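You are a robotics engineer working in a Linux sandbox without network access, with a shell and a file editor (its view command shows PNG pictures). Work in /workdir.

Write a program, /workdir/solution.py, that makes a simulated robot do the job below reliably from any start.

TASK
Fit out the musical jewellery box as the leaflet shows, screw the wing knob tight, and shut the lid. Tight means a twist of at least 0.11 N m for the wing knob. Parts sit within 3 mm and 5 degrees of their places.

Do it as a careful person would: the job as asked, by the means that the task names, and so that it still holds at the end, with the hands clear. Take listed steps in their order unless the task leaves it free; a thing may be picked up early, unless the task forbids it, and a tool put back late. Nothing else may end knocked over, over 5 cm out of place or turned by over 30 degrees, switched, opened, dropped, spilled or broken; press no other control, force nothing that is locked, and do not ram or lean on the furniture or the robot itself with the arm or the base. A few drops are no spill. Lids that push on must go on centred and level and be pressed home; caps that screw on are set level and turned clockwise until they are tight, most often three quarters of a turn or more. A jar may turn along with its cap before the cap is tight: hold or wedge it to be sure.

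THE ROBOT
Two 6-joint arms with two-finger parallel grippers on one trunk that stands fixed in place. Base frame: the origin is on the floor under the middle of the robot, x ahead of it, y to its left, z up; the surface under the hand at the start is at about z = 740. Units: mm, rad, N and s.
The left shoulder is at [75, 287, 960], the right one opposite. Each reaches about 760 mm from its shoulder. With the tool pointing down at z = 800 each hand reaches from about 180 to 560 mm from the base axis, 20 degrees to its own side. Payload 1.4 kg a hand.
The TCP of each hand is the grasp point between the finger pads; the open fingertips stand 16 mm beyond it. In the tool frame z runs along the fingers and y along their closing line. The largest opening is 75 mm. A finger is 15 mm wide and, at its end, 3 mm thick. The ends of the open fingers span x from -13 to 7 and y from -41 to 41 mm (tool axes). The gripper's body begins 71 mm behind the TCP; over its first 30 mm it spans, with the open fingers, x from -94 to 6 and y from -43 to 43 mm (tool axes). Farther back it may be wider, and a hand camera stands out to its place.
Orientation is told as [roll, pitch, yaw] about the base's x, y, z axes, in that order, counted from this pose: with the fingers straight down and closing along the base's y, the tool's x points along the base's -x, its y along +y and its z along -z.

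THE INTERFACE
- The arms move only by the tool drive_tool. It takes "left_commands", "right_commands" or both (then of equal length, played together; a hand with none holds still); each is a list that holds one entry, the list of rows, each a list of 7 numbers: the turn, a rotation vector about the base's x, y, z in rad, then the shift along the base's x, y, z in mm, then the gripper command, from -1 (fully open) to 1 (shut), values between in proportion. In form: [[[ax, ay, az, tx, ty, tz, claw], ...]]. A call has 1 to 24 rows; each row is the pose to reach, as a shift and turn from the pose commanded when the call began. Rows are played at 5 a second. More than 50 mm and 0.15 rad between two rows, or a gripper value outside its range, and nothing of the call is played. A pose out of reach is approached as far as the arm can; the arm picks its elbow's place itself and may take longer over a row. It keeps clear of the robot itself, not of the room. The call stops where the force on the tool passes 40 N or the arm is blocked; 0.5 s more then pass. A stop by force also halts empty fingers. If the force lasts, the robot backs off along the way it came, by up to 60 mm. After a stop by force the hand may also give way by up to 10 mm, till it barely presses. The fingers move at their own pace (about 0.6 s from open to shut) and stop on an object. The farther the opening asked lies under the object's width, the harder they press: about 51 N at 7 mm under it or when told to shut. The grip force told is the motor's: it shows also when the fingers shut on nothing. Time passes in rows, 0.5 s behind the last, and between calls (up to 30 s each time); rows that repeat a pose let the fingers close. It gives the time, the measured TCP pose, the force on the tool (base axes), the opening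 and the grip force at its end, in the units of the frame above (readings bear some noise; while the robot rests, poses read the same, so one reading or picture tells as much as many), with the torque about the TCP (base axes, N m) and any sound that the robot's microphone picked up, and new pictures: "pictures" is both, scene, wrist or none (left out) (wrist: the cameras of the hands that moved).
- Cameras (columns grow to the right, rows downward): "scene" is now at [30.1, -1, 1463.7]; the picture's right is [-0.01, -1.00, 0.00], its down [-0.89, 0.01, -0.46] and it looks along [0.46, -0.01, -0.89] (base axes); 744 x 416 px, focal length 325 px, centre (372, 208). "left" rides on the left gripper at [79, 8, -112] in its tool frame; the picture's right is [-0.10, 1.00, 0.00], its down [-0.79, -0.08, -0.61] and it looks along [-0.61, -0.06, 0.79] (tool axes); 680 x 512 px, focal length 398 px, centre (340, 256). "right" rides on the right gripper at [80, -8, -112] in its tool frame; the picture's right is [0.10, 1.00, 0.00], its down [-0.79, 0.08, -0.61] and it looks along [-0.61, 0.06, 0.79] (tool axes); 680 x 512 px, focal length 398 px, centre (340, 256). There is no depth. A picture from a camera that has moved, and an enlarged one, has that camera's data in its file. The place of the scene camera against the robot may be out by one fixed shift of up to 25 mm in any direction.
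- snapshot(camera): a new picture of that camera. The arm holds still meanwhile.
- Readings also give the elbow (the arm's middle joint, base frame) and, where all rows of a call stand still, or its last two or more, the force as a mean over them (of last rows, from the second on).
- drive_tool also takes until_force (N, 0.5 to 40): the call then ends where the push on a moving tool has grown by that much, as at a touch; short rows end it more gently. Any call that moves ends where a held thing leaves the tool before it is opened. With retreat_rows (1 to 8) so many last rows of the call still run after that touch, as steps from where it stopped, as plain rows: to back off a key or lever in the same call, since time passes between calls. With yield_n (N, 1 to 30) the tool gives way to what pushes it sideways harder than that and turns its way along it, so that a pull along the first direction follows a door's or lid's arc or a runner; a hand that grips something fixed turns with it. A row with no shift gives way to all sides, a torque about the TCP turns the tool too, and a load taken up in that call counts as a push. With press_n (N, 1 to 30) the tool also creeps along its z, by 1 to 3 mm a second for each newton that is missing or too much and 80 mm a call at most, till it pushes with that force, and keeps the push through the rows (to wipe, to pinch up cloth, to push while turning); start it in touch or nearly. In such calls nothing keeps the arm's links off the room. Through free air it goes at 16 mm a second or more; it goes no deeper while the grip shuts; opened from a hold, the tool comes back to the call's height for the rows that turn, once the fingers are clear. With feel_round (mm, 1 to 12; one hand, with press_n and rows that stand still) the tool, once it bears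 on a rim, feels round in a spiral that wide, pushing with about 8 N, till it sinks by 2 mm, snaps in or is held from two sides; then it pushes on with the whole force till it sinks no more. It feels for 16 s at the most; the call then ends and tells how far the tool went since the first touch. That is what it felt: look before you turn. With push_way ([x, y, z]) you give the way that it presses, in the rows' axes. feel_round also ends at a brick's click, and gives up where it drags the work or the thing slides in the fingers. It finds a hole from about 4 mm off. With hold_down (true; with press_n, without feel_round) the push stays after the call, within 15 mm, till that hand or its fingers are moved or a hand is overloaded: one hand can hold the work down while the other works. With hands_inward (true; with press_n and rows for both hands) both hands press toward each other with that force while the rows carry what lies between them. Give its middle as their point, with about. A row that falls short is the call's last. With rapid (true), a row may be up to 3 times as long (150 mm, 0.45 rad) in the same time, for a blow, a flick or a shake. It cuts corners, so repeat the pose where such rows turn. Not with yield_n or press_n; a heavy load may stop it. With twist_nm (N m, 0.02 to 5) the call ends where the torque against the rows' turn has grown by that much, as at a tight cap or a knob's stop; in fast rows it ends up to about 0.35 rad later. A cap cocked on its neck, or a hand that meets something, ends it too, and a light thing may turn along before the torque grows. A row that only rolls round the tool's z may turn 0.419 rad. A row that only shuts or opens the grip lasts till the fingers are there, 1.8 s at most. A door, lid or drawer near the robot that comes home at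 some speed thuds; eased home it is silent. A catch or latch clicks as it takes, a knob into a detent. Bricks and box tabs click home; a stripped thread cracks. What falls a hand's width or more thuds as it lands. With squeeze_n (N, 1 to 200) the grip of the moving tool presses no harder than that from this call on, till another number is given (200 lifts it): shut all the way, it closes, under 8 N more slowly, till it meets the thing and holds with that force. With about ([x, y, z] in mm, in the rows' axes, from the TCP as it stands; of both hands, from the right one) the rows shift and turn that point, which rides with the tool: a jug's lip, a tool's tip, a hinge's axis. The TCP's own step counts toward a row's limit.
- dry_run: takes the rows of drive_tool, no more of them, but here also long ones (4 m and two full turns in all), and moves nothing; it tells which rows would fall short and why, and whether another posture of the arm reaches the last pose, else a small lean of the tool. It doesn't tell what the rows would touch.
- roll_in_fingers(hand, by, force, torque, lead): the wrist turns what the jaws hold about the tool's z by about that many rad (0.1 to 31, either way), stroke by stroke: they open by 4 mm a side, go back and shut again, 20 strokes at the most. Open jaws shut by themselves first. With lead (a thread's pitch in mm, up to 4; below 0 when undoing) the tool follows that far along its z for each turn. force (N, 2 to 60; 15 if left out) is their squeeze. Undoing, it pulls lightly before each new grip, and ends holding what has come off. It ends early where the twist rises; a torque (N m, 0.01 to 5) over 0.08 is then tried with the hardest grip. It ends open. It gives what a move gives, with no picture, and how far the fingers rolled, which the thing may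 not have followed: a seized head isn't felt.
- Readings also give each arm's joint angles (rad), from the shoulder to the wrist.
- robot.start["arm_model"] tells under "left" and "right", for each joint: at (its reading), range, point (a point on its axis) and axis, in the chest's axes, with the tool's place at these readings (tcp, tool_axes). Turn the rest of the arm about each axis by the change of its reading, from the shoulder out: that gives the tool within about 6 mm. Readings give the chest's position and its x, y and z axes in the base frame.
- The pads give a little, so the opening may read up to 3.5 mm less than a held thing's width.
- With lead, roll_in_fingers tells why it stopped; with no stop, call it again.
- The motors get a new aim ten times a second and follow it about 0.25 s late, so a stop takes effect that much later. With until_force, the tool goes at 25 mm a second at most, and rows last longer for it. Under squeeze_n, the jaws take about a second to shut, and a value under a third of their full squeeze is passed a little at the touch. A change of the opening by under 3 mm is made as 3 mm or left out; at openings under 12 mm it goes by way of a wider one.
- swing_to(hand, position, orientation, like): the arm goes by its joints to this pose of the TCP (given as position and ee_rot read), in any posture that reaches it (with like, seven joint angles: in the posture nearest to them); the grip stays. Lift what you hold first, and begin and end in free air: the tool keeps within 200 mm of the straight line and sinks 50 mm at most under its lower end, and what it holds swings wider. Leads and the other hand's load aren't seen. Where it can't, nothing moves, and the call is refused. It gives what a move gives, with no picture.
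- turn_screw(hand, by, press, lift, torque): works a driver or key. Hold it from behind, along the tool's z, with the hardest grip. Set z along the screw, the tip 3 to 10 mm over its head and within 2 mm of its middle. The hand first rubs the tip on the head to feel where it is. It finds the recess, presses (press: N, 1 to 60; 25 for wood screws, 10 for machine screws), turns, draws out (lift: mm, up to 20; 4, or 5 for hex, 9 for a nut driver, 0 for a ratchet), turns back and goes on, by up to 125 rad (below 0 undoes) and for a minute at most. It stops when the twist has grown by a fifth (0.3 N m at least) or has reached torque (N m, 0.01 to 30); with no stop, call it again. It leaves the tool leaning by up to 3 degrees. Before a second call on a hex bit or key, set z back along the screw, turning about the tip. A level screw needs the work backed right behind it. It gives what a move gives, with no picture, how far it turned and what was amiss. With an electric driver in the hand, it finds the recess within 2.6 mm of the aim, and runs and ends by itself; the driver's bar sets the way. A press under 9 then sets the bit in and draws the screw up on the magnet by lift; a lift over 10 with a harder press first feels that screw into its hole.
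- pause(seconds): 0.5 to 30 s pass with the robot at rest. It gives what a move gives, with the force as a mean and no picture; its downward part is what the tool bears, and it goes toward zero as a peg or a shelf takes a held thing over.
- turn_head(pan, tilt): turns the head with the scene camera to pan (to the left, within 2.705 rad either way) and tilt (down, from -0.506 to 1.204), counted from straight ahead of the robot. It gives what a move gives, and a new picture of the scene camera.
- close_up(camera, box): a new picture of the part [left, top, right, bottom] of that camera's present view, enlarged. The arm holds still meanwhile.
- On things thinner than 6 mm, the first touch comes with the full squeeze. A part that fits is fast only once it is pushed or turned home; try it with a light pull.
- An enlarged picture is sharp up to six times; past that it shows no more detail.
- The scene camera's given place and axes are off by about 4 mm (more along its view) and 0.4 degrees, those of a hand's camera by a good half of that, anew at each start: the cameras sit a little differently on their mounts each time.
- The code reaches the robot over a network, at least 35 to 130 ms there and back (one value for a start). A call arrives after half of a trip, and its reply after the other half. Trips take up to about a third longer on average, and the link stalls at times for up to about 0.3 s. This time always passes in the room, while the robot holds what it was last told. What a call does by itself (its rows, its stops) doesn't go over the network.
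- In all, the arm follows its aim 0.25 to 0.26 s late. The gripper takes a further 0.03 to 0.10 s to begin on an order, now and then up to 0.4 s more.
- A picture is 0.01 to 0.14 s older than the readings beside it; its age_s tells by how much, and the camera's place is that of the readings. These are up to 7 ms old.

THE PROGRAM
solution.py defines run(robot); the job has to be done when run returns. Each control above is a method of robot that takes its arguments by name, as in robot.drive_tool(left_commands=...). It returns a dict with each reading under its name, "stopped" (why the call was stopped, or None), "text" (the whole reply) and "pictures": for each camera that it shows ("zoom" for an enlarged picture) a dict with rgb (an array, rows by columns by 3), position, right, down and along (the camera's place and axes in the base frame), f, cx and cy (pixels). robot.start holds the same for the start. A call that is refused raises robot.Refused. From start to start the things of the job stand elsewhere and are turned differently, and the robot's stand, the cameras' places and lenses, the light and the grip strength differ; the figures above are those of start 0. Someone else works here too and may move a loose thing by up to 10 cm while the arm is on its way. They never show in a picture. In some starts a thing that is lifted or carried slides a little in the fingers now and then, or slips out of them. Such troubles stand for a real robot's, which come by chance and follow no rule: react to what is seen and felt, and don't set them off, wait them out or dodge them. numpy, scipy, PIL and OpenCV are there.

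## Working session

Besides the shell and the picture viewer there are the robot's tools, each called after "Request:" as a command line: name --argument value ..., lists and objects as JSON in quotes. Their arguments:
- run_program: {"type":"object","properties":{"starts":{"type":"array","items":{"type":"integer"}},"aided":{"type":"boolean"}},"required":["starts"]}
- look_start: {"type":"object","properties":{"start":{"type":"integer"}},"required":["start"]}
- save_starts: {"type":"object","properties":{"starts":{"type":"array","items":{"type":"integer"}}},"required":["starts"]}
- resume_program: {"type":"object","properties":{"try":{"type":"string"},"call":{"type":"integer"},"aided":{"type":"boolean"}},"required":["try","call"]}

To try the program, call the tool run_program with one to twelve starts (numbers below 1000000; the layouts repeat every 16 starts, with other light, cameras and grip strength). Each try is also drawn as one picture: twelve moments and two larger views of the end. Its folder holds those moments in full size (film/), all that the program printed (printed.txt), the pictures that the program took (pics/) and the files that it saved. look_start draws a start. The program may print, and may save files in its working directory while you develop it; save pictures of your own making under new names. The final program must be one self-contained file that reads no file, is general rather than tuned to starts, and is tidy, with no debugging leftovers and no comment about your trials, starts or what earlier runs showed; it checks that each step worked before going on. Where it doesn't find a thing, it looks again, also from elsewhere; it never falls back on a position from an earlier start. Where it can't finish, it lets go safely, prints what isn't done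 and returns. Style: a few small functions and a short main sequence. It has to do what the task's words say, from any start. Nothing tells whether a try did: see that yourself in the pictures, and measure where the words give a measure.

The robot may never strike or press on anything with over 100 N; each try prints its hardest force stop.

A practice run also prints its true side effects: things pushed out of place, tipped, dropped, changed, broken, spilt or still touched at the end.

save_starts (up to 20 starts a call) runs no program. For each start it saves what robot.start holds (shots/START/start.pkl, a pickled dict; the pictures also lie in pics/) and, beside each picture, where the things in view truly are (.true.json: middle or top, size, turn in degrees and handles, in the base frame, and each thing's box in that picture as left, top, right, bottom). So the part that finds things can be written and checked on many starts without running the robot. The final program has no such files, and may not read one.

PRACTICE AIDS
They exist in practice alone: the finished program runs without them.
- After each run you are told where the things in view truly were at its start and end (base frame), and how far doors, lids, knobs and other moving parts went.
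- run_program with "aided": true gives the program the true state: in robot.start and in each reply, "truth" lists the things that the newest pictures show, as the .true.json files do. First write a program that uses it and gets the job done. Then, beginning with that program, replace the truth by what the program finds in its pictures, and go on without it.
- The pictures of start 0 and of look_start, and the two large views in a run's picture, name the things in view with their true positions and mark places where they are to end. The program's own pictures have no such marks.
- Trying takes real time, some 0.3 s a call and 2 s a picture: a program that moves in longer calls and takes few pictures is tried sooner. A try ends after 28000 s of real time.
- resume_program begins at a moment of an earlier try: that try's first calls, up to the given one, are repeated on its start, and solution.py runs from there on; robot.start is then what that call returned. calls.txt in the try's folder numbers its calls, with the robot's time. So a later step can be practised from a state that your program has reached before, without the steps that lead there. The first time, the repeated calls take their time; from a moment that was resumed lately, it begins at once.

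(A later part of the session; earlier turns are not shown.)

```bash
cd /workdir; cat src/a_geom.py src/b_shape.py src/c_fit.py
```

```text
from dataclasses import dataclass
from functools import cache
from itertools import product

import cv2
import numpy as np
from scipy import ndimage
from scipy.spatial import ConvexHull
from scipy.spatial.transform import Rotation

TABLE = 740.0
DEG = np.pi / 180
BOTH = (1, -1)


# ---------------------------------------------------------------- poses

def move(x=0.0, y=0.0, z=0.0):
    T = np.eye(4)
    T[:3, 3] = x, y, z
    return T


def turn(axis, angle):
    i, j = {'x': (1, 2), 'y': (2, 0), 'z': (0, 1)}[axis]
    T = np.eye(4)
    T[i, i] = T[j, j] = np.cos(angle)
    T[j, i], T[i, j] = np.sin(angle), -np.sin(angle)
    return T


def inv(T):
    M = np.eye(4)
    M[:3, :3], M[:3, 3] = T[:3, :3].T, -T[:3, :3].T @ T[:3, 3]
    return M


def apply(T, points):
    return np.asarray(points, float) @ T[:3, :3].T + T[:3, 3]


def nudge(T, d):
    """T shifted by d[:3] and turned about its own origin by d[3:], both in the outer axes."""
    M = T.copy()
    M[:3, :3] = Rotation.from_rotvec(d[3:]).as_matrix() @ T[:3, :3]
    M[:3, 3] += d[:3]
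    return M


def between(A, B):
    """The nudge that takes A to B."""
    return np.r_[B[:3, 3] - A[:3, 3], Rotation.from_matrix(B[:3, :3] @ A[:3, :3].T).as_rotvec()]


def raised(T, height):
    return move(z=height) @ T


def heading(T):
    return np.arctan2(T[1, 0], T[0, 0])


def flat(x, y, yaw, z=TABLE):
    return move(x, y, z) @ turn('z', yaw)


def norm(v):
    return float(np.linalg.norm(v))


DOWN = turn('y', np.pi)


# ---------------------------------------------------------------- shapes

def block(x0, x1, y0, y1, z0, z1):
    return np.array([(x, y, z) for x in (x0, x1) for y in (y0, y1) for z in (z0, z1)], float)


def lathe(profile, x=0.0, y=0.0, sides=24):
    """An upright round body from (radius, height) pairs."""
    a = np.arange(sides) * 2 * np.pi / sides
    return np.array([(x + r * np.cos(t), y + r * np.sin(t), z) for r, z in profile for t in a])


def slab(length, width, radius, profile, sides=4):
    """A body with a rounded oblong plan from (inset, height) pairs."""
    points = []
    for k, (sx, sy) in enumerate(((1, 1), (-1, 1), (-1, -1), (1, -1))):
        for a in (k + np.linspace(0, 1, sides + 1)) * np.pi / 2:
            points += [(sx * (length / 2 - radius) + (radius - inset) * np.cos(a),
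                        sy * (width / 2 - radius) + (radius - inset) * np.sin(a), z) for inset, z in profile]
    return np.array(points)


def disc(radius, x, y, z, sides=16):
    """A hole or a dot, of which only the rim matters."""
    return lathe([(radius, z), (radius, z + 0.05)], x, y, sides)


def plank(corners, thickness=5.1):
    return np.array([(x, y, z) for x, z in corners for y in (-thickness / 2, thickness / 2)])


def rounding(radius, z, way):
    """The (inset, height) pairs of a rounded top (way 1) or bottom (way -1)."""
    return [(radius * (1 - np.cos(a)), z - way * radius * (1 - np.sin(a))) for a in np.linspace(0, np.pi / 2, 4)]


class Shape:
    """A union of convex solids, with points spread along their edges."""

    def __init__(self, solids, step=2.0, crease=35):
        self.solids, self.crease, self.planes, rows = solids, crease, [], []
        self.corners = np.vstack(solids)
        self.radius = np.hypot(*self.corners[:, :2].T).max()
        first = 0
        for corners in solids:
            hull = ConvexHull(corners)
            self.planes.append(np.unique(hull.equations.round(5), axis=0))
            for i, others in enumerate(hull.neighbors):
                for k, j in enumerate(others):
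                    n1, n2 = hull.equations[i, :3], hull.equations[j, :3]
                    if i < j and n1 @ n2 < 0.99999:
                        a, b = np.delete(hull.simplices[i], k)
                        n = max(1, round(norm(corners[b] - corners[a]) / step))
                        rows += [(first + a, first + b, (m + 0.5) / n, *n1, *n2) for m in range(n)]
            first += len(corners)
        rows = np.array(rows)
        self.ends, self.share = rows[:, :2].astype(int), rows[:, 2:3]
        a, b = self.corners[self.ends[:, 0]], self.corners[self.ends[:, 1]]
        self.points = a + (b - a) * self.share
        self.along = (b - a) / np.linalg.norm(b - a, axis=1, keepdims=True)
        self.n1, self.n2 = rows[:, 3:6], rows[:, 6:9]
        self.sharp = (self.n1 * self.n2).sum(1) < np.cos(crease * DEG)
        touching = sum(((self.points @ p[:, :3].T + p[:, 3]).max(1) < 0.02).astype(int) for p in self.planes)
        self.free = touching < 2

    def hides(self, eye, points, margin=-0.05):
        """Which points lie behind or in the shape, grown by margin, as seen from eye."""
        hidden = np.zeros(len(points), bool)
        for p in self.planes:
            at_eye = p[:, :3] @ eye + p[:, 3] - margin
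            at_point = points @ p[:, :3].T + p[:, 3] - margin
            cross = at_eye / (at_eye - at_point + 1e-12)
            enter = np.where((at_eye > 0) & (at_point <= 0), cross, 0).max(1)
            leave = np.where((at_eye <= 0) & (at_point > 0), cross, 1).min(1)
            hidden |= (enter < leave) & ~((at_eye > 0) & (at_point > 0)).any(1)
        return hidden

    def distance(self, points):
        """About how far the nearest of the points lies outside the shape."""
        outside = np.maximum(self.corners.min(0) - points, points - self.corners.max(0)).max(1)
        near = points[outside < 12]
        if not len(near):
            return outside.min()
        return min(12, *((near @ p[:, :3].T + p[:, 3]).max(1).min() for p in self.planes))

    def edges(self, eye):
        """The numbers of the edge points that show from eye."""
        sight = eye - self.points
        f1, f2 = (sight * self.n1).sum(1) > 0, (sight * self.n2).sum(1) > 0
        found = np.flatnonzero(self.free & ((f1 != f2) | (self.sharp & f1)))
        return found[~self.hides(eye, self.points[found])]


def joined(*placed, step=3.0):
    return Shape([apply(T, solid) for shape, T in placed for solid in shape.solids], step)


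# ---------------------------------------------------------------- fitting shapes to pictures

class View:
    """A picture and the pose of its camera."""

    def __init__(self, picture):
        self.rgb, self.f = picture['rgb'], picture['f']
        self.centre = np.array([picture['cx'], picture['cy']]) - 0.5
        self.size = np.array(self.rgb.shape[1::-1])
        self.pose = move(*picture['position'])
        self.pose[:3, :3] = Rotation.from_matrix(np.c_[picture['right'], picture['down'], picture['along']]).as_matrix()
        self.tone = cv2.GaussianBlur(np.log(self.rgb.astype(np.float32) + 20), (0, 0), 0.7)
        self.blockers, self.mask = [], np.ones(self.rgb.shape[:2], bool)

    @property
    def eye(self):
        return self.pose[:3, 3]

    def project(self, points):
        p = apply(inv(self.pose), points)
        return self.centre + self.f * p[..., :2] / np.maximum(p[..., 2:], 1)

    def on_level(self, pixels, z):
        rays = np.c_[(np.reshape(pixels, (-1, 2)) - self.centre) / self.f, np.ones(np.size(pixels) // 2)]
        rays = rays @ self.pose[:3, :3].T
        return self.eye + rays * (z - self.eye[2]) / rays[:, 2:]

    def shows(self, points, border=4):
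        uv = self.project(points)
        seen = ((uv > border) & (uv < self.size - 1 - border)).all(1)
        seen[seen] = self.mask[tuple(uv[seen].astype(int).T[::-1])]
        for shape, T, margin in self.blockers:
            seen[seen] = ~shape.hides(apply(inv(T), self.eye), apply(inv(T), points[seen]), margin)
        return seen

    def silhouette(self, shape, T):
        covered = np.zeros(self.mask.shape, np.uint8)
        for solid in shape.solids:
            cv2.fillConvexPoly(covered, cv2.convexHull(self.project(apply(T, solid)).astype(np.int32)), 1)
        return covered > 0

    def sample(self, uv):
        uv = uv.astype(np.float32)
        return cv2.remap(self.tone, uv[..., 0], uv[..., 1], cv2.INTER_LINEAR, borderMode=cv2.BORDER_REPLICATE)


def contrast(step):
    """How much two neighbouring tones differ; a change of hue counts more than one of brightness."""
    grey = step.mean(-1, keepdims=True)
    return np.sqrt(grey[..., 0] ** 2 + 3 * ((step - grey) ** 2).sum(-1))


def outline(view, shape, T):
    """The edge points of a posed shape that the view shows: numbers, places, pixels and unit normals."""
    index = shape.edges(apply(inv(T), view.eye))
    index = index[view.shows(apply(T, shape.points[index]))]
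    points = apply(T, shape.points[index])
    uv = view.project(points)
    tangent = view.project(points + 0.1 * shape.along[index] @ T[:3, :3].T) - uv
    normal = tangent[:, ::-1] * (1, -1) / (np.linalg.norm(tangent, axis=1, keepdims=True) + 1e-9)
    return index, points, uv, normal


def edge_profiles(view, uv, normal, reach):
    """Edge strength, from 0 to 1, at whole pixels along each normal."""
    offsets = np.arange(-reach - 2, reach + 3)
    line = uv[:, None] + offsets[:, None] * normal[:, None]
    side = (normal[:, ::-1] * (1, -1))[:, None]
    tones = [view.sample(line + k * side) for k in (-1.5, 0, 1.5)]
    mean = sum(tones) / 3
    across = contrast(mean[:, 2:] - mean[:, :-2]) / 2
    along = contrast(tones[2] - tones[0])[:, 1:-1] / 3
    strength = np.maximum(across - 0.8 * along - 0.006, 0)
    return strength / (strength + 0.03), across


def match_edges(view, uv, normal, reach):
    """For each point, the offset along its normal to the likeliest edge, and how sure that edge is."""
    strength, across = edge_profiles(view, uv, normal, reach)
    peak = (across[:, 1:-1] >= across[:, 2:]) & (across[:, 1:-1] > across[:, :-2])
    offsets = np.arange(-reach, reach + 1)
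    merit = peak * strength[:, 1:-1] * np.exp(-0.5 * (offsets / (0.7 * reach)) ** 2)
    best, rows = merit.argmax(1), np.arange(len(uv))
    a, b, c = (across[rows, best + k] for k in range(3))
    fine = np.clip(0.5 * (a - c) / (a - 2 * b + c - 1e-9), -0.5, 0.5)
    return offsets[best] + fine, (peak * strength[:, 1:-1])[rows, best]


def refine(views, shape, T, spread, reaches=(10, 6, 4, 3, 2), prior=None):
    """Draws a posed shape onto the edges in the views; spread is the prior's doubt in mm and rad.

    Gives the pose, the share of its outline that is borne out, and the pose's information matrix."""
    prior = T if prior is None else prior
    belief = np.diag(1 / np.asarray(spread, float) ** 2)
    support, information = 0.0, belief
    for reach in reaches:
        rows, offsets, sure = [], [], []
        for view in views:
            _, points, uv, normal = outline(view, shape, T)
            if len(uv):
                offset, weight = match_edges(view, uv, normal, reach)
                local = apply(inv(view.pose), points)
                slope = np.c_[normal, -(normal * local[:, :2]).sum(1) / local[:, 2]] * view.f / local[:, 2:]
                slope = slope @ view.pose[:3, :3].T
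                rows.append(np.c_[slope, np.cross(points - T[:3, 3], slope)])
                offsets.append(offset)
                sure.append(weight)
        if sum(map(len, rows)) < 10:
            return T, 0.0, belief
        rows, offsets, sure = np.vstack(rows), np.concatenate(offsets), np.concatenate(sure)
        d, back = np.zeros(6), between(T, prior)
        for scale in reach * np.array([0.7, 0.45, 0.3, 0.22]):
            weight = sure / (1 + ((offsets - rows @ d) / scale) ** 2) ** 2 / max(1.0, 2 * scale) ** 2
            information = belief + rows.T @ (rows * weight[:, None])
            d = np.linalg.solve(information, rows.T @ (weight * offsets) + belief @ back)
        support = float(np.mean(sure * np.exp(-0.5 * (offsets - rows @ d) ** 2)))
        T = nudge(T, d)
    return T, support, information


def slide_onto(view, shape, T, reach, turns=(0.0,), grain=1.2, keep=3):
    """The best few poses among those that are T slid across the view and turned about the vertical."""
    scale = view.f / apply(inv(view.pose), T[:3, 3])[2]
    cell = max(1.0, grain * scale)
    n = int(np.ceil(reach * scale / cell))
    poses = [nudge(T, np.array([0, 0, 0, 0, 0, angle])) for angle in turns]
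    drawn = [(M, *outline(view, shape, M)[2:]) for M in poses]
    drawn = [item for item in drawn if len(item[1]) > 10]
    if not drawn:
        return []
    spanned = np.vstack([uv for _, uv, _ in drawn])
    corner = spanned.min(0) - (n + 2) * cell
    grid = corner + cell * np.moveaxis(np.indices((np.ptp(spanned, axis=0) / cell).astype(int) + 2 * n + 6), 0, -1)
    grid = grid.transpose(1, 0, 2).astype(np.float32)
    tone = cv2.remap(cv2.GaussianBlur(view.tone, (0, 0), 0.45 * cell), grid, None, cv2.INTER_LINEAR)
    seen = ndimage.minimum_filter(cv2.remap(view.mask.astype(np.uint8), grid, None, cv2.INTER_NEAREST), 5) > 0
    gy, gx = np.gradient(tone, axis=(0, 1))
    slopes = np.array([contrast(gx * np.cos(a) + gy * np.sin(a)) for a in np.arange(8) * np.pi / 8])
    maps = np.maximum(slopes - np.roll(slopes, 4, 0) - 0.006, 0)
    maps = np.where(seen, maps / (maps + 0.04), 0.2).astype(np.float32)
    windows = np.lib.stride_tricks.sliding_window_view(maps, (2 * n + 1, 2 * n + 1), (1, 2))
    found = []
    for M, uv, normal in drawn:
        thin = 1 + len(uv) // 300
        col, row = (np.round((uv[::thin] - corner) / cell).astype(int) - n).T
        sector = np.round(np.arctan2(normal[::thin, 1], normal[::thin, 0]) * 8 / np.pi).astype(int) % 8
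        score = windows[sector, row, col].mean(0)
        for r, c in np.argwhere((score == ndimage.maximum_filter(score, 5)) & (score > 0.75 * score.max())):
            found.append((score[r, c], move(*view.pose[:3, :2] @ (c - n, r - n) * cell / scale) @ M))
    return [M for _, M in sorted(found, key=lambda item: -item[0])[:keep]]


def locate(view, shape, T, spread, reach, variants=((0,) * 6,)):
    """The best fit of a shape within reach mm of T, or of T nudged by one of the variants, and its support."""
    def best(guesses):
        rough = sorted((refine([view], shape, M, spread, (9, 6, 4), T) for M in guesses), key=lambda fit: -fit[1])
        return max((refine([view], shape, M, spread, (4, 3, 2, 2), T) for M, _, _ in rough[:3]), key=lambda fit: fit[1])

    grain = max(0.8, shape.radius / 60)
    starts = [nudge(T, np.array(d)) for d in variants]
    fit = best([T] + [M for start in starts for M in slide_onto(view, shape, start, reach, grain=grain, keep=2)])
    for _ in range(3):
        rival = best(neighbours(view, shape, fit[0], fit[2])) if fit[1] else fit
        if rival[1] < fit[1] + 0.01:
            break
        fit = rival
    return fit[:2]


def neighbours(view, shape, T, information):
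    """Poses that put the outline some pixels away, since a fit may have caught on an edge next to the right one."""
    _, points, uv, normal = outline(view, shape, T)
    units = np.array([1, 1, 1, *[1 / shape.radius] * 3])
    for way in np.linalg.eigh(information * units * units[:, None])[1].T * units:
        moved = view.project(apply(nudge(T, way) @ inv(T), points)) - uv
        size = min(1 / (np.sqrt(np.mean((moved * normal).sum(1) ** 2)) + 1e-6), 0.012 * shape.radius + 0.2)
        yield from (nudge(T, pixels * size * way) for pixels in (-12, -5, 5, 12))
```

```bash
cd /workdir; cat src/d_models.py src/e_arm.py src/e_kit.py
```

```text
# ---------------------------------------------------------------- the gripper and the kit

FINGER = ((15.7, -5.9, 6.2, 2.68), (-14.1, -27.6, 8.5, 6.1), (-51.3, -51.3, 8.5, 21.5), (-69, -64, 8.5, 21.6))
RAIL = block(-94, 4, -58, 58, -80, -66)


def fingers(gap, sections=FINGER):
    """Both fingers in the tool frame, from their sections: z, least x, greatest x and thickness."""
    rings = [[(x, gap / 2 + y, z) for x, y in ((a, 0), (b, 0), (b, thick), (a, 0.8 * thick))]
             for z, a, b, thick in sections]
    return [np.array(p + q) * (1, side, 1) for side in (1, -1) for p, q in zip(rings, rings[1:])]


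@cache
def gripper(gap):
    """The fingers, and with some room to spare the rail, the wrist and the camera."""
    return Shape(fingers(gap) + [block(-96, 11, -gap / 2 - 26, gap / 2 + 26, -80, -66), block(-98, 10, -58, 58, -108, -76),
                                 lathe([(42, -108), (62, -140), (62, -240)], -44, 0, 10),
                                 block(0, 108, -25, 25, -142, -106)], step=8)


HINGE = move(0, 67.45, 34)
BOX = Shape([block(-105, 105, -60, 60, 0, 5)]
            + [block(-112, 112, 60 * s, 67 * s, 0, 34) for s in BOTH]
            + [block(105 * s, 112 * s, -60, 60, 0, 34) for s in BOTH]
            + [block(a, b, 57 * s, 60 * s, 5, 31) for s in BOTH for a, b in ((-102, -38.2), (-31.8, 31.8), (38.2, 102))]
            + [block(102 * s, 105 * s, 3.2 * t, 60 * t, 5, 31) for s in BOTH for t in BOTH]
            + [lathe([(2.3, 5), (2.3, 13.3), (1.5, 17.3)], 21 * s, 37.5, 12) for s in BOTH]
            + [lathe([(1.8, 71.3 * s - 10), (1.8, 71.3 * s + 10)], 35, 67, 12)[:, ::-1] for s in BOTH], step=3)
LID = Shape([block(-112, 112, a, b, 0, 33) for a, b in ((-134.45, -127.55), (-7.3, -0.45))]
            + [block(105 * s, 112 * s, -127.55, -7.3, 0, 33) for s in BOTH]
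            + [block(-105, 105, a, b, 29.6, 29.7) for a, b in ((-127.55, -117.6), (-17.5, -7.3))]
            + [block(95.2 * s, 105 * s, -117.6, -17.5, 29.6, 29.7) for s in BOTH], step=4)
OPEN_BOX = joined((BOX, move()), (LID, HINGE @ turn('x', -np.pi)))
LONG_DIVIDER = Shape([plank([(-102.8, 0), (102.8, 0), (104.6, 1.8), (104.6, 12.5), (-104.6, 12.5), (-104.6, 1.8)]),
                      plank([(31.9, 12.5), (31.9, 23.5), (30.7, 26), (-30.7, 26), (-31.9, 23.5), (-31.9, 12.5)])]
                     + [plank([(38.1, 12.5), (104.6, 12.5), (104.6, 26), (39.3, 26), (38.1, 23.5)]) * (s, 1, 1)
                        for s in BOTH], step=1.5)
SHORT_DIVIDER = Shape([plank([(-59.5, 13.3), (59.5, 13.3), (59.5, 26), (-59.5, 26)])]
                      + [plank([(3, 0), (57.7, 0), (59.5, 1.8), (59.5, 13.3), (3, 13.3)]) * (s, 1, 1) for s in BOTH],
                      step=1.5)
RACK = Shape([block(-45, 45, -62.5, 62.5, 0, 8)]
             + [block(-45, 45, y + 3.1 * s, y + 9.1 * s, 8, 15) for y in (-45, 0, 45) for s in BOTH], step=3)
MOVEMENT = Shape([slab(56, 44, 2, [(0, 0), (0, 4)], 2), lathe([(13, 4), (13, 22), (12, 23)], 0, 8),
                  lathe([(2.55, 23), (2.55, 34), (1.7, 35)], 0, 8, 12),
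                  lathe([(5.55, -16.7), (5.55, 16.7)], 11.7, -14.4, 16)[:, ::-1]]
                 + [disc(3, 21 * s, 8, 4) for s in BOTH]
                 + [block(18.9 * s, 23.1 * s, -20, -9, 4, 22.9) for s in BOTH], step=1.5)
COVER = Shape([slab(62, 52.4, 2.2, [(0, 0), (0, 4.8)], 2), disc(3.4, 0, 8, 4.8)], step=1.5)
KNOB = Shape([lathe([(6, 0), (6, 12), (5, 13)]), disc(2.85, 0, 0, -0.05, 12), block(-8.5, 8.5, -2, 2, 13.1, 22)]
             + [lathe([(7.5, -2.03), (7.5, 2.03)], 8.5 * s, 18.5)[:, [0, 2, 1]] for s in BOTH], step=1)
ROLL = Shape([slab(20.7, 53, 2, [(0, 0), (0, 17.6)], 2), slab(20.7, 53.3, 9.5, [(0, 17.6)] + rounding(6, 31.5, 1), 3)],
             step=1.5, crease=170)
PILLOW = Shape([slab(62, 49, 8.8, rounding(6.1, 0, -1) + rounding(5.8, 34, 1), 3)], step=2)
PAD = Shape([slab(62, 51.8, 1, [(0, 0), (0, 29.2)], 2)]
            + [disc(1.95, 14.2 * i, 13.2 * j, 29.6, 8) for i in (-1.5, -0.5, 0.5, 1.5) for j in (-1, 0, 1)], step=2)
REST = Shape([slab(130, 60, 1.5, [(0, 0), (0, 5)], 1)], step=3)
LEAFLET = Shape([np.array([(x, y + k, z) for x in (-210, 210) for y, z in ((0, 0), (130, 265)) for k in (0, 4)], float)],
                step=5)
STAND = Shape([block(-200, 146, -385, 385, 885, 915)] + [lathe([(50, 915), (50, 1020)], 60, 300 * s, 12) for s in BOTH],
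              step=15)


# ---------------------------------------------------------------- the arms

SIDE = {'left': -1, 'right': 1}
LOW = np.array([-2.58, -1.53, 0.42, -1.535, 0.035, -2.059])
HIGH = np.array([3.01, 2.05, 3.05, 1.535, 3.106, 2.059])
SLACK = np.array([0.0065, 0.018, 0.019, 0.015, 0.013, 0.014])  # rad by which friction holds a joint back
STIFFNESS = np.array([80e3, 80e3, 80e3, 10e3, 10e3, 10e3])  # N mm to the rad
WRIST_TO_TCP = move(44, 0, 166.25)


def forward(side, q):
    s = SIDE[side]
    return (move(60, -300 * s, 960) @ turn('z', s * q[0]) @ move(20) @ turn('y', q[1]) @ move(z=264)
            @ turn('y', q[2]) @ move(-60, 0, 245) @ turn('y', q[3]) @ move(z=74)
            @ turn('x', s * (q[4] - np.pi / 2)) @ turn('z', s * q[5]) @ WRIST_TO_TCP)


def wrist_angles(side, swing, T):
    """The pitch of the whole arm and the last two joint angles that give the tool the orientation of T."""
    s, B = SIDE[side], turn('z', -swing) @ T
    return (np.arctan2(B[0, 2], B[2, 2]) % (2 * np.pi), np.pi / 2 - s * np.arcsin(np.clip(B[1, 2], -1, 1)),
            s * np.arctan2(B[1, 0], B[1, 1]))


def joints(side, T):
    """The joint angles for a tool pose; out of reach, the elbow comes out below its range."""
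    s, forearm = SIDE[side], np.hypot(60, 245)
    wrist = (T @ inv(WRIST_TO_TCP))[:3, 3] - (60, -300 * s, 960)
    swing = np.arctan2(wrist[1], wrist[0])
    pitch, lean, roll = wrist_angles(side, swing, T)
    out, up = np.hypot(*wrist[:2]) - 20 - 74 * np.sin(pitch), wrist[2] - 74 * np.cos(pitch)
    c = (out ** 2 + up ** 2 - 264 ** 2 - forearm ** 2) / (2 * 264 * forearm)
    bend = np.arccos(np.clip(c, -1, 1))
    shoulder = np.arctan2(out, up) - np.arctan2(forearm * np.sin(bend), 264 + forearm * np.cos(bend))
    elbow = bend + np.arctan2(60, 245)
    return np.array([s * swing, shoulder, elbow - max(c - 1, 0), pitch - shoulder - elbow, lean, roll])


def leeway(q):
    """How far the joints are from their limits; an arm that is nearly stretched counts as at its limit."""
    return float(min((q - LOW).min(), (HIGH - q).min(), (q[2] - 0.55) / 2))


def strain(side, q, force):
    """By how much the joints have to be aimed past q for the tool to push with this force."""
    levers = np.array([forward(side, q + d)[:3, 3] - forward(side, q - d)[:3, 3] for d in 1e-4 * np.eye(6)]) / 2e-4
    return levers @ force / STIFFNESS


@dataclass(eq=False)
class Thing:
    """Something on the table, with what is known of where it is."""
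    name: str
    shape: Shape
    colour: str
    width: float  # of its patch of that colour
    share: float  # of its silhouette that has the colour, at least
    turns: int = 360  # degrees after which it looks the same again
    rests: tuple = (move(),)  # the ways in which it may lie on the table
    pinches: tuple = ()  # where the pads may take it: x, y, z, the heading of the tool and the width
    squeeze: float = 25
    pose: np.ndarray = None
    seat: np.ndarray = None  # its pose in the box, once it is there
```

```bash
cd /workdir; cat src/f_hand.py src/g_find.py src/h_plan.py src/k_lid.py
```

```text
class Trouble(Exception):
    """A step went wrong, and things may no longer be where they were."""


class Link:
    """The robot, with its latest readings."""

    def __init__(self, robot):
        self.robot, self.state = robot, robot.start

    def call(self, name, **arguments):
        try:
            reply = getattr(self.robot, name)(**arguments)
        except self.robot.Refused as refusal:
            raise Trouble(f'{name} was refused: {refusal}')
        if 'left_position' in reply:
            self.state = reply
        return reply

    def drive(self, moves, **options):
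        """One call that takes each of these hands through its list of commanded poses."""
        rows = {f'{hand.side}_commands': [[[*np.roll(between(hand.aim, T), 3).tolist(), hand.claw] for T in poses]]
                for hand, poses in moves.items()}
        reply = self.call('drive_tool', **rows, **options)
        fault = reply['stopped'] or next((reply[key] for key in reply if 'out of reach' in key), None)
        for hand, poses in moves.items():
            hand.aim, hand.in_step = (hand.read, False) if fault else (poses[-1], hand.in_step)
        if fault:
            raise Trouble(f'a move was cut short: {fault}')

    def play(self, moves):
        """Takes each of these hands through its list of joint aims, all in step."""
        rows = [[hand.aim for hand in moves]]
        for aims in zip(*moves.values()):
            steps = [(last, between(last, forward(hand.side, np.clip(q, LOW + 0.005, HIGH - 0.005))))
                     for hand, last, q in zip(moves, rows[-1], aims)]
            n = int(max(max(norm(d[:3]) / 48, norm(d[3:]) / 0.145) for _, d in steps)) + 1
            rows += [[nudge(last, d * (k + 1) / n) for last, d in steps] for k in range(n)]
        for part in np.array_split(rows[1:], (len(rows) + 22) // 24):
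            self.drive(dict(zip(moves, part.swapaxes(0, 1))))


class Hand:
    """One arm with its camera.

    The joints stick and give, so they are aimed past their goals. The tool lies off its readings; what
    the camera shows of that is kept as an offset of the wrist's joints and a shift."""

    def __init__(self, link, side):
        self.link, self.side = link, side
        self.aim, self.in_step, self.claw = self.read, True, -1.0
        self.offset, self.shift = np.zeros(6), np.zeros(3)
        self.mount = inv(self.read) @ View(link.state['pictures'][side]).pose
        self.load, self.held = None, None  # the thing in the fingers and its pose in the tool frame

    def reading(self, name):
        return self.link.state[f'{self.side}_{name}']

    @property
    def read(self):
        T = move(*self.reading('position'))
        T[:3, :3] = Rotation.from_euler('xyz', self.reading('ee_rot')).as_matrix()
        return T @ DOWN

    @property
    def q(self):
        return joints(self.side, self.read)

    @property
    def gap(self):
        return self.reading('finger_gap')

    @property
    def pose(self):
        return self.place(self.q)

    def place(self, q):
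        return move(*self.shift) @ forward(self.side, q + self.offset)

    def solve(self, T):
        return joints(self.side, move(*-self.shift) @ T) - self.offset

    def correct(self, T):
        """Takes note that the tool truly is at T."""
        q = self.q
        self.offset[3:] = np.array(wrist_angles(self.side, SIDE[self.side] * q[0], T)) - q[3:] - (q[1] + q[2], 0, 0)
        self.shift += T[:3, 3] - self.pose[:3, 3]

    def resync(self):
        """After a move that was cut short, agrees with the robot again on the commanded pose; needs free air."""
        if not self.in_step:
            self.aim = self.read
            self.link.call('swing_to', hand=self.side, position=self.reading('position'), orientation=self.reading('ee_rot'))
            self.in_step = True

    def lead(self, path, force=(0, 0, 0)):
        """The aims for a path of joint angles: ahead by what friction holds back, and strained to push with force."""
        path = np.array(path)
        ahead = path[np.minimum(np.arange(len(path)) + 2, len(path) - 1)] - np.vstack([self.q, path[:-1]])
        aims = path + 0.85 * SLACK * np.clip(ahead / 0.002, -1, 1) + [strain(self.side, q, force) for q in path]
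        return [*aims, aims[-1]]

    def follow(self, path, press=0.0):
        self.link.play({self: self.lead(path, (0, 0, -press))})

    def glide(self, T, step=10.0, press=0.0):
        """Goes to T along a straight line, at most step mm a row."""
        start = self.pose
        d = between(start, T)
        n = int(max(norm(d[:3]) / step, norm(d[3:]) / (0.005 * step))) + 1
        self.follow([self.solve(nudge(start, d * (k + 1) / n)) for k in range(n)], press)

    def settle(self, T, within=0.8, tries=5):
        """Creeps up on T until the tool is about that many mm from it."""
        goal = self.solve(T)
        for _ in range(tries):
            if norm(between(self.pose, T) * (1, 1, 0.6, 50, 50, 70)) < within:
                break
            q = self.q
            error, tension = goal - q, joints(self.side, self.aim) - q
            way = np.sign(error) * (np.abs(error) > within * np.array([1, 1, 1, 1.5, 2, 4]) * 1e-3)
            push = np.where(way * tension > 0.4 * SLACK, way * tension + 0.05 * SLACK, 0.5 * SLACK)
            self.link.play({self: [q + way * push + np.where(way, 0.7 * error, 0.5 * tension)]})

    def grip(self, gap, squeeze=200):
        """Sets the fingers and waits till they have come to rest."""
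        self.claw = float(np.clip(1 - gap / 37.5, -1, 1))
        for _ in range(5):
            before = self.gap
            self.link.drive({self: [self.aim]}, squeeze_n=squeeze)
            if abs(self.gap - gap) < 1.5 or abs(self.gap - before) < 0.4 and self.reading('finger_force') > 0.5 * min(squeeze, 20):
                break

    def slacken(self):
        """Takes the strain off the joints."""
        self.link.play({self: [self.q]})

    def look(self):
        """A view from the camera, posed in the tool frame, with the fingers masked."""
        view = View(self.link.call('snapshot', camera=self.side)['pictures'][self.side])
        view.pose = self.mount
        view.mask = ~ndimage.maximum_filter(view.silhouette(Shape(fingers(self.gap) + [RAIL], 50), np.eye(4)), 9)
        return view

    def calibrate(self, views):
        """Finds how the camera sits on its mount from views of the open fingers."""
        shape, spread = Shape(fingers(75, FINGER[:3]), 1.5, 170), (3, 3, 3, 0.01, 0.01, 0.01)
        for view in views:
            view.pose, view.mask = self.mount, np.ones_like(view.mask)
            view.blockers = [(Shape([block(-70, 20, -70, 70, -60, -46)], 50), np.eye(4), 0)]
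        guesses = [np.eye(4)] + [T for view in views for T in slide_onto(view, shape, np.eye(4), 6, grain=0.6, keep=2)]
        fits = [refine(views, shape, T, spread, (8, 6, 4, 3, 2, 2), np.eye(4)) for T in guesses]
        self.mount = inv(max(fits, key=lambda fit: fit[1])[0]) @ self.mount


# ---------------------------------------------------------------- finding things on the table

AREA = (130, 870, -700, 500)  # the part of the table that is searched: least and greatest x and y
SCALE = 1.25  # pixels to the mm in a plan


def plan_of(views):
    """Joins views from one spot into a picture that looks straight down; unseen pixels are masked."""
    x0, x1, y0, y1 = AREA
    eye, size = views[0].eye, (int((y1 - y0) * SCALE), int((x1 - x0) * SCALE))
    picture = dict(rgb=np.zeros((*size[::-1], 3), np.uint8), f=SCALE * (eye[2] - TABLE), position=eye,
                   cx=SCALE * (y1 - eye[1]), cy=SCALE * (x1 - eye[0]),
                   right=(0, -1, 0), down=(-1, 0, 0), along=(0, 0, -1))
    ground = View(picture).on_level(np.mgrid[:size[0], :size[1]].T, TABLE)
    seen = np.zeros(len(ground), bool)
    for view in views:
        uv = view.project(ground).astype(np.float32)
        new = ((uv > 0) & (uv < view.size - 1)).all(1) & ~seen
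        warped = cv2.remap(view.rgb, uv.reshape(*size[::-1], 2), None, cv2.INTER_CUBIC)
        picture['rgb'].reshape(-1, 3)[new] = warped.reshape(-1, 3)[new]
        seen |= new
    plan = View(picture)
    plan.mask = seen.reshape(size[::-1])
    return plan


def hues(plan):
    """Masks of the pixels that have each colour of the kit, judged against the grey of the table around them."""
    light = plan.tone.mean(-1)
    slope = np.hypot(*np.gradient(cv2.GaussianBlur(light, (0, 0), 0.7)))
    detail = slope > max(0.02, 4.5 * np.median(slope[plan.mask]))
    plain = plan.mask & ~ndimage.maximum_filter(detail, 9) & (np.ptp(plan.tone, axis=2) < 0.3) & (light > 4.2)
    usual = np.median(plan.tone[plain], axis=0)
    plain &= abs(light - usual.mean()) < 0.35
    weight = cv2.blur(plain.astype(np.float32), (251, 251))[..., None] + 0.05
    d = plan.tone - usual - cv2.blur((plan.tone - usual) * plain[..., None], (251, 251)) / weight
    light, red, yellow = d.mean(-1), d[..., 0] - d[..., 1], d[..., 1] - d[..., 2]
    found = dict(burgundy=(red > 0.45) & (yellow < 0.1), walnut=(red > 0.25) & (light < -0.25) & (yellow < 0.7),
                 cream=(light > 0.1) & (red < 0.13) & (yellow > 0.04) & (yellow < 0.3),
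                 black=(light < -0.6) & (abs(red) < 0.2) & (abs(yellow) < 0.3),
                 brass=(yellow > 0.65) | ((light > 0.35) & (red > 0.06) & (yellow > 0.14)),
                 wood=(abs(light) < 0.6) & (red > 0.1) & (red < 0.35) & (yellow > 0.18) & (yellow < 0.6),
                 steel=detail & ndimage.minimum_filter((abs(red) < 0.12) & (abs(yellow) < 0.15), 9))
    return {name: mask & plan.mask for name, mask in found.items()}


def seeds(mask, width, share, count):
    """The middles of the patches, about that many mm wide, that hold at least that share of the mask."""
    size = int(width * SCALE / 3)
    dense = cv2.resize(mask.astype(np.float32), None, fx=1 / 3, fy=1 / 3, interpolation=cv2.INTER_AREA)
    dense = cv2.GaussianBlur(dense, (0, 0), size / 3)
    peaks = np.argwhere((dense == ndimage.maximum_filter(dense, size)) & (dense > 0.6 * share))
    return [3 * p[::-1] + 1 for p in sorted(peaks, key=lambda p: -dense[tuple(p)])[:count]]


def sightings(plan, colour, thing, shape, tries=6, doubt=2.0):
    """The poses in which the plan shows this shape, best first, each with its merit; doubt is that of the height."""
    found = []
    for rest in thing.rests:
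        corners = apply(rest, shape.corners)
        middle = (corners.min(0) + corners.max(0)) / 2
        lying = move(*-middle[:2]) @ rest
        centred = Shape([apply(lying, s) for s in shape.solids], max(1.0, shape.radius / 25), shape.crease)
        grain = max(0.9, centred.radius / 28)
        turns = np.arange(*thing.turns, 2.2 * grain / centred.radius / DEG) * DEG
        reaches = (round(2.5 * grain + 2), round(1.5 * grain + 2), round(grain + 2), 3, 2)
        for pixel in seeds(colour, thing.width, thing.share, tries):
            x, y, _ = plan.on_level(pixel, TABLE + middle[2])[0]
            fits = [refine([plan], centred, T, (8, 8, doubt, 0.01, 0.01, 0.1), reaches)[:2]
                    for T in slide_onto(plan, centred, flat(x, y, 0), 0.6 * max(centred.radius, thing.width), turns,
                                        grain, 5)]
            for T, support in sorted(fits, key=lambda fit: -fit[1])[:1]:
                shown = len(outline(plan, centred, T)[0]) / len(centred.edges(apply(inv(T), plan.eye)))
                inside = plan.silhouette(centred, T) & plan.mask
                if shown > 0.35 and colour[inside].mean() > thing.share:
                    found.append((support * shown ** 0.2, flat(*T[:2, 3], heading(T), T[2, 3]) @ lying))
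    return sorted(found, key=lambda item: -item[0])


def leaflet_behind(plan, box):
    """The pose of the leaflet's foot, which stands across the table beyond the box."""
    foot = Shape([LEAFLET.corners * (1, 0.3, 0.3)], step=5)
    guesses = slide_onto(plan, foot, flat(box[0, 3] + 210, box[1, 3], 0), 150, np.arange(-105, -74, 2.5) * DEG, 4, 6)
    fits = [refine([plan], foot, T, (8, 8, 1, 0.003, 0.003, 0.1)) for T in guesses]
    return max(fits, key=lambda fit: fit[1])[0]


# ---------------------------------------------------------------- planning

LIFT = 65.0  # how high things are raised to be carried
PAD = move(z=10)  # the point between the pads that takes hold, in the tool frame


def tilt(T):
    """The angle between the tool and straight down."""
    return np.arccos(np.clip(-T[2, 2], -1, 1))


def clearance(T, gap, obstacles):
    """About how near the gripper at T comes to the table and the obstacles, up to 12 mm."""
    hand = gripper(round(gap))
    least = min(12, apply(T, hand.corners)[:, 2].min() - TABLE)
    for shape, pose in obstacles:
        M = inv(pose) @ T
        least = min(least, shape.distance(apply(M, hand.points)), hand.distance(apply(inv(M), shape.points)))
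    return least


def effort(hand, T, heights=(0, LIFT)):
    """How awkward it is for the hand to work at these heights over T; infinite where it can't."""
    room = min(leeway(hand.solve(raised(T, height))) for height in heights)
    return (0.1 / room) ** 2 + (tilt(T) / 0.6) ** 2 if room > 0.05 else np.inf


def route(hand, T, obstacles):
    """A path of joint angles to T that keeps up and, by bowing in, clear of the obstacles."""
    corners = gripper(round(hand.gap)).corners
    if hand.load:
        corners = np.vstack([corners, apply(hand.held, hand.load.shape.corners)])
    start, goal = hand.q, hand.solve(T)
    floor = min(TABLE + LIFT + 10, *(apply(M, corners)[:, 2].min() for M in (hand.pose, T)))
    n = int(max(np.abs(goal - start) / (0.075, 0.07, 0.07, 0.1, 0.1, 0.11))) + 3
    shares = [0.6 * t + 0.4 * t * t * (3 - 2 * t) for t in np.arange(1, n + 1) / n]
    for inward, upward in ((0, 0), (0, 40), (50, 0), (-50, 40), (110, 20), (-100, 90), (170, 60)):
        path = []
        for share in shares:
            q, bow = start + (goal - start) * share, np.sin(np.pi * share)
            M = hand.place(q)
            M = move(*apply(turn('z', SIDE[hand.side] * q[0]), (-inward * bow, 0, upward * bow))) @ M
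            path.append(hand.solve(raised(M, max(0, floor - apply(M, corners)[:, 2].min()))))
        if all(clearance(hand.place(np.clip(q, LOW, HIGH)), hand.gap, obstacles) > min(10, 40 * (1 - share), 40 * share) - 1
               for q, share in zip(path, shares)):
            return path
    raise Trouble(f'there is no free way for the {hand.side} hand')


# ---------------------------------------------------------------- the lid

def lid_at(box, angle):
    return box @ HINGE @ turn('x', -angle)


def lid_track(hand, box, way, radius, obstacles):
    """The cost and the poses, from open to shut, for shut fingertips that follow one side of the lid."""
    def tool(angle, lean):
        swing, slant, roll = lean
        T = flat(0, 0, heading(box) + swing, 0) @ turn('y', -slant) @ turn('z', roll) @ DOWN
        tips = apply(T, [(x, y, 15.7) for x in (-6, 6) for y in (-2.7, 2.7)])
        spot = apply(lid_at(box, angle), (112 * way, -radius, 16))
        return move(*spot - tips.mean(0) + way * box[:3, 0] * np.ptp(tips @ box[:3, 0]) / 2) @ T

    def cost(angle, lean):
        T = tool(angle, lean)
        awkward = effort(hand, T, (0, 50) if angle in (0, np.pi) else (0,)) + 12 * (1 + way * T[:3, 2] @ box[:3, 0]) ** 2
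        lid = [(BOX, box), (LID, lid_at(box, angle))]
        free = awkward < np.inf and clearance(T, 0, obstacles) > 4 and clearance(move(*6 * way * box[:3, 0]) @ T, 0, lid) > 4.5
        return awkward if free else np.inf

    leans = [np.array(lean) * DEG + (np.pi / 2 * (1 + way), 0, 0)
             for lean in product(range(-60, 61, 20), (25, 38, 50), range(-90, 91, 45))]
    firsts, lasts = (sorted(((cost(angle, lean), lean) for lean in leans), key=lambda item: item[0])[:6]
                     for angle in (np.pi, 0))
    pairs = [(a + b + norm(first - last) ** 2, first, last) for a, first in firsts for b, last in lasts if a + b < np.inf]
    for total, first, last in sorted(pairs, key=lambda item: item[0]):
        if all(cost(np.pi * (1 - t), first + (last - first) * t) < np.inf for t in np.arange(1, 8) / 8):
            return total, [tool(np.pi * (1 - t), first + (last - first) * t) for t in np.linspace(0, 1, 41)]
    return np.inf, None
```

```bash
cd /workdir; cat dev/env.py dev/link.py dev/e10.py; echo ------; cat dev/e9.py; echo -----; cat /tmp/f.py; echo ----; cat dev/e7.py
```

```text
import glob
for f in sorted(glob.glob('/workdir/src/*.py'))+['/workdir/dev/tools.py']: exec(compile(open(f).read(),f,'exec'))

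import pickle, time
np.set_printoptions(suppress=True,linewidth=200,precision=2)
def dd(d): return np.r_[d[:3],d[3:]/DEG].round(1)
LOG=[]; TAG=[None]
_call=Link.call
def _logged(s,name,**kw):
    r=_call(s,name,**kw)
    LOG.append(dict(name=name,tag=TAG[0],kw=kw,r=r,state={k:v for k,v in s.state.items() if k!='pictures'})); return r
Link.call=_logged
def save(): pickle.dump(LOG,open('log.pkl','wb'))
def truth(r,name):
    t=r['truth']; t=t['things'] if isinstance(t,dict) else t
    return [x for x in t if x['name']==name]
def run(robot):
    L=Link(robot)
    try:
        H={s:Hand(L,s) for s in ('left','right')}
        b=truth(robot.start,'jewellery box')[0]; B=flat(*b['centre'][:2],b['yaw']*DEG)
        ob=[(STAND,move()),(LEAFLET,flat(B[0,3]+215,B[1,3],-np.pi/2))]
        def go(a,T): a.follow(route(a,T,ob))
        def align(a,reach,var=((0,)*6,)):
            v=a.look(); v.pose=a.pose@a.mount; t=time.time()
            T,s=locate(v,OPEN_BOX,B,(20,20,20,.06,.06,.06),reach,var); print('box',dd(between(B,T)),'%.2f %.1fs'%(s,time.time()-t))
            if s>.5: a.correct(B@inv(T)@a.pose)
        park=lambda h: flat(180,-520*SIDE[h],-0.9*SIDE[h],980)@turn('y',-.45)@DOWN
        for h in H: go(H[h],park(h))
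        for h,a in H.items():
            out=np.arctan2(B[1,3]+300*SIDE[h],B[0,3]-60)
            go(a,flat(B[0,3],B[1,3],out,900)@move(-70)@turn('y',-.2)@DOWN)
            a.calibrate([View(robot.start['pictures'][h]),a.look()])
            align(a,40,[(0,0,z,0,0,w) for z in (-12,12) for w in (-.07,0,.07)])
            go(a,park(h))
        def show(k):
            r=L.call('snapshot',camera='scene')
            print(k,[a.reading('contact_force') for a in H.values()],[apply(inv(lid_at(B,k*DEG))@a.pose,(0,0,15.7)) for a in H.values()],L.state.get('sound'),[t['now'] for t in truth(r,'jewellery box glass lid')],[(t['centre'],t['yaw'],t['tilt']) for t in truth(r,'jewellery box')])
        W={H['left']:-1,H['right']:1}; X=B[:3,0]
        R=90; tr={a:lid_track(a,B,w,R,ob)[1] for a,w in W.items()}
        for a,w in W.items():
            a.grip(0); T=move(*14*w*X)@tr[a][0]; go(a,raised(T,50)); align(a,12); a.glide(T); a.settle(T,2)
        show(180)
        F=16
        L.play({a:a.lead([a.solve(move(*d*w*X)@tr[a][0]) for d in (10,7,4,2,0,-2)]) for a,w in W.items()}); show(180)
        L.play({a:[a.lead([a.solve(tr[a][0])],-w*X*f)[0] for f in (2,4,7,10,13,F)] for a,w in W.items()}); show(180); L.call('snapshot',camera='left'); L.call('snapshot',camera='right')
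        for i,j in ((0,1),(1,2),(2,4),(4,10),(10,20),(20,30),(30,40)):
            L.play({a:a.lead([a.solve(T) for T in tr[a][i+1:j+1]],-w*X*F) for a,w in W.items()}); show(180-j*4.5)
        L.play({a:[a.q+strain(a.side,a.q,-w*X*f) for f in (10,5,2,0)] for a,w in W.items()}); show(0)
        for a,w in W.items():
            a.glide(move(*20*w*X)@a.pose); a.glide(raised(a.pose,50))
        show(0); go(H['left'],park('left')); a=H['right']
        T=B@move(60,-60,67)@turn('z',np.pi/2)@turn('y',-.2)@DOWN@move(z=-16); go(a,raised(T,30))
        for f in (0,5,12):
            a.glide(T,5,f); r=L.call('snapshot',camera='scene'); print(f,a.reading('contact_force'),dd(between(T,a.pose)),L.state.get('sound'),[t['now'] for t in truth(r,'jewellery box glass lid')])
        a.glide(raised(T,30))
    finally: save()
------
def sweep(a,T):
    q0,q1=a.q,a.solve(T); n=int(np.abs(q1-q0).max()/0.09)+3; floor=min(a.pose[2,3],T[2,3])
    P=[a.place(q) for q in np.linspace(q0,q1,n)[1:]]
    a.follow([a.solve(raised(M,max(0,floor-M[2,3]))) for M in P])
def run(robot):
    L=Link(robot)
    try:
        H={s:Hand(L,s) for s in ('left','right')}
        b=truth(robot.start,'jewellery box')[0]; B=flat(*b['centre'][:2],b['yaw']*DEG)
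        OPEN=joined((BOX,np.eye(4)),(LID,HINGE@turn('x',-np.pi)))
        def align(a,reach,var):
            v=a.look(); v.pose=a.pose@a.mount; t=time.time()
            T,s=locate(v,OPEN,B,(20,20,20,.06,.06,.06),reach,var); print('box',dd(between(B,T)),'%.2f %.1fs'%(s,time.time()-t))
            a.correct(B@inv(T)@a.pose); print('off',a.offset/DEG,a.shift)
        park=lambda h: flat(180,-520*SIDE[h],-0.9*SIDE[h],980)@turn('y',-.45)@DOWN
        sweep(H['right'],park('right'))
        sweep(H['left'],park('left'))
        for h in ('right','left'):
            a=H[h]; out=np.arctan2(B[1,3]+300*SIDE[h],B[0,3]-60)
            sweep(a,flat(B[0,3],B[1,3],out,860)@turn('y',-.35)@DOWN)
            a.calibrate([View(robot.start['pictures'][h]),a.look()])
            align(a,40,[(0,0,z,0,0,w) for z in (-12,12) for w in (-.07,0,.07)])
            if h=='right':
                sweep(a,park(h)); q=a.q; a.in_step=False; t0=L.state['time']; a.resync(); print('resync',1000*(a.q-q),L.state['time']-t0)
            else:
                T=B@move(-107,-25,24)@turn('z',np.pi/2)@turn('y',-.3)@DOWN@move(z=-10)
                sweep(a,raised(T,50)); a.grip(34); a.glide(T); a.grip(0,30); print('left gap',a.gap)
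        hinge=B@HINGE; a=H['right']
        def lid(angle): return hinge@turn('x',-angle*DEG)
        def tool(angle,tilt):
            p=apply(lid(angle),(108.5,-95,9)); return flat(p[0],p[1],heading(B)+np.pi/2,p[2])@turn('y',-tilt*DEG)@DOWN@move(z=-10)
        tilt=[t for t in range(0,50,5) if leeway(a.solve(raised(tool(180,t),40)))>.05][0]; print('tilt',tilt)
        sweep(a,raised(tool(180,tilt),50)); a.grip(30); a.glide(tool(180,tilt)); a.settle(tool(180,tilt),1.5); a.grip(0,12); print('gap',a.gap)
        def show(k):
            r=L.call('pause',seconds=1); p=apply(inv(hinge)@a.pose,(0,0,10)); snd=r.get('sound'); r=L.call('snapshot',camera='scene')
            print(k,'r %.1f ang %.1f'%(np.hypot(*p[1:]),np.arctan2(p[2],p[1])/DEG),a.reading('contact_force'),a.gap,snd,[t['now'] for t in truth(r,'jewellery box glass lid')],[(t['centre'],t['tilt']) for t in truth(r,'jewellery box')])
        for ang in (165,150,135,120,100,80,60):
            a.glide(tool(ang,tilt+min(180-ang,100)*.8),6); show(ang)
            if ang in (150,120,100,80,60):
                a.grip(16); show('open'); a.grip(0,12)
    finally: save()
-----
exec(open('/workdir/dev/env.py').read())
from types import SimpleNamespace as NS
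ALL=pickle.load(open('dev/layouts.pkl','rb')); I=np.eye(4)
def K(colour,width,share,turns=(0,360),rests=(I,)): return NS(colour=colour,width=width,share=share,turns=turns,rests=rests)
OPEN=joined((BOX,I),(LID,HINGE@turn('x',-np.pi)))
FULL=joined((RACK,I),(LONG_DIVIDER,move(0,45,8.05)),(SHORT_DIVIDER,move(0,0,8.05)),(SHORT_DIVIDER,move(0,-45,8.05)))
FOOT=Shape([block(-210,210,0,1,0,2)]+[np.array([(s*x,y+k,z) for x in (209,210) for y,z in ((1,2),(40,80)) for k in (0,1)],float) for s in BOTH],5)
J=[('jewellery box',K('walnut',200,.3),OPEN,1),('divider rack',K('wood',110,.35),FULL,1),('parts rest',K('wood',60,.2,(0,180)),REST,1),
('movement cover',K('brass',50,.4,rests=(move(z=14),)),COVER,1),('music movement',K('brass',35,.12),MOVEMENT,1),('watch pillow',K('cream',50,.25,(0,180)),PILLOW,2),
('earring pad',K('black',55,.5,(0,180)),PAD,1),('ring roll',K('burgundy',30,.4,(0,180)),ROLL,3),('wing knob',K('steel',25,.1,rests=(move(z=9.9)@turn('x',108*DEG),)),KNOB,1)]
for s in map(int,sys.argv[1:]):
    L=load(f'012_start{s}'); sh=I; t0=time.time()
    for it in range(2):
        P=plan_of([View(p,sh) for p in pics(L,'tile')])
        rows=np.flatnonzero((P.tone[:,int(150*SCALE):int(850*SCALE)].mean(-1)<4.3).mean(1)>.8); rows=rows[rows>750]
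        if len(rows): P.mask[rows[0]-3:,:int(1010*SCALE)]=False
        C=hues(P)
        if it==0: sup,T=sightings(P,C['walnut'],J[0][1],OPEN,2,20)[0]; sh=move(z=740-T[2,3]); print(s,'%.2f dz %.1f'%(sup,sh[2,3]),end=' ')
    items=[]; taken=np.zeros(P.mask.shape,bool)
    for name,k,S,n in J:
        F=sightings(P,C[k.colour]&~taken,k,S); out=[]
        for sup,T in F[:n+1]:
            c=apply(T,(0,0,13 if 'knob' in name else 0)); tr=[t for t in ALL[s%16] if t['name']==name]
            if tr:
                t=min(tr,key=lambda t:norm(c[:2]-t['centre'][:2])); per=k.turns[1]; dy=(heading(T)/DEG-t['yaw']-(90 if 'rack' in name else 0)+per/2)%per-per/2
                out.append('%.2f(%d,%d,%d)'%(sup,*np.round(c[:2]-t['centre'][:2]),round(dy)))
            else: out.append('%.2f'%sup)
        print(name.split()[-1],' '.join(out),end=' | ')
        for sup,T in F[:n]:
            items.append((S,T))
            if name!='parts rest': taken|=ndimage.maximum_filter(P.silhouette(LEAFLET if S is FOOT else S,T),11)
            if S is OPEN: LF=leaflet_behind(P,T); items.append((LEAFLET,LF)); taken|=ndimage.maximum_filter(P.silhouette(LEAFLET,LF),11)
    print('%.0fs'%(time.time()-t0))
    P.rgb=P.rgb.copy(); P.mask[:]=True; overlay(P,items).resize((500,308)).save(f'/tmp/f{s}.png')
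----
def run(robot):
    L=Link(robot)
    try:
        H={s:Hand(L,s) for s in ('left','right')}
        for h,a in H.items():
            a.sweep(flat(180,-520*SIDE[h],-0.9*SIDE[h],980)@turn('y',-.45)@DOWN)
        r=L.call('turn_head',pan=0,tilt=1.0); L.tag='tile'
        v=View(r['pictures']['scene'])
        for x0,x1 in ((150,330),(330,560),(560,860)):
            uv=v.project(np.array([(x,y,z) for x in (x0,x1) for y in (-680,480) for z in (740,780)],float))
        uv=v.project(np.array([(x,y,740) for x in (170,860) for y in (-680,480)],float))
        lo,hi=np.maximum(uv.min(0),0),np.minimum(uv.max(0),v.size)
        n=np.ceil((hi-lo)/(v.size*v.f/1250-2)).astype(int); cell=((hi-lo)/n/v.size).max()*v.size+2; print(v.f,lo,hi,n,cell)
        for u in np.linspace(lo[0],hi[0]-cell[0],n[0]):
            for w in np.linspace(lo[1],hi[1]-cell[1],n[1]):
                L.call('close_up',camera='scene',box=[u,w,u+cell[0],w+cell[1]])
        truth=r['truth']['things'] if isinstance(r['truth'],dict) else r['truth']
        b=[t for t in truth if t['name']=='jewellery box'][0]; B=flat(*b['centre'][:2],b['yaw']*DEG)
        for h,a in H.items():
            L.tag='park_'+h; L.call('snapshot',camera=h); k=0; home=a.pose
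            c=B[:3,3]; out=np.arctan2(c[1]+300*SIDE[h],c[0]-60)
            for yaw,up in ((0,150),(-60,90),(60,90)):
                for pitch in (0,15,30,40):
                    T=flat(c[0],c[1],out,740+up)@turn('y',-pitch*DEG)@turn('z',yaw*DEG)@DOWN
                    if leeway(joints(h,T))>.06: break
                else: continue
                L.tag=None; a.sweep(T); L.call('pause',seconds=.5); L.tag='box_'+h; L.call('snapshot',camera=h)
            L.tag=None; a.sweep(home)
    finally: L.save()
```

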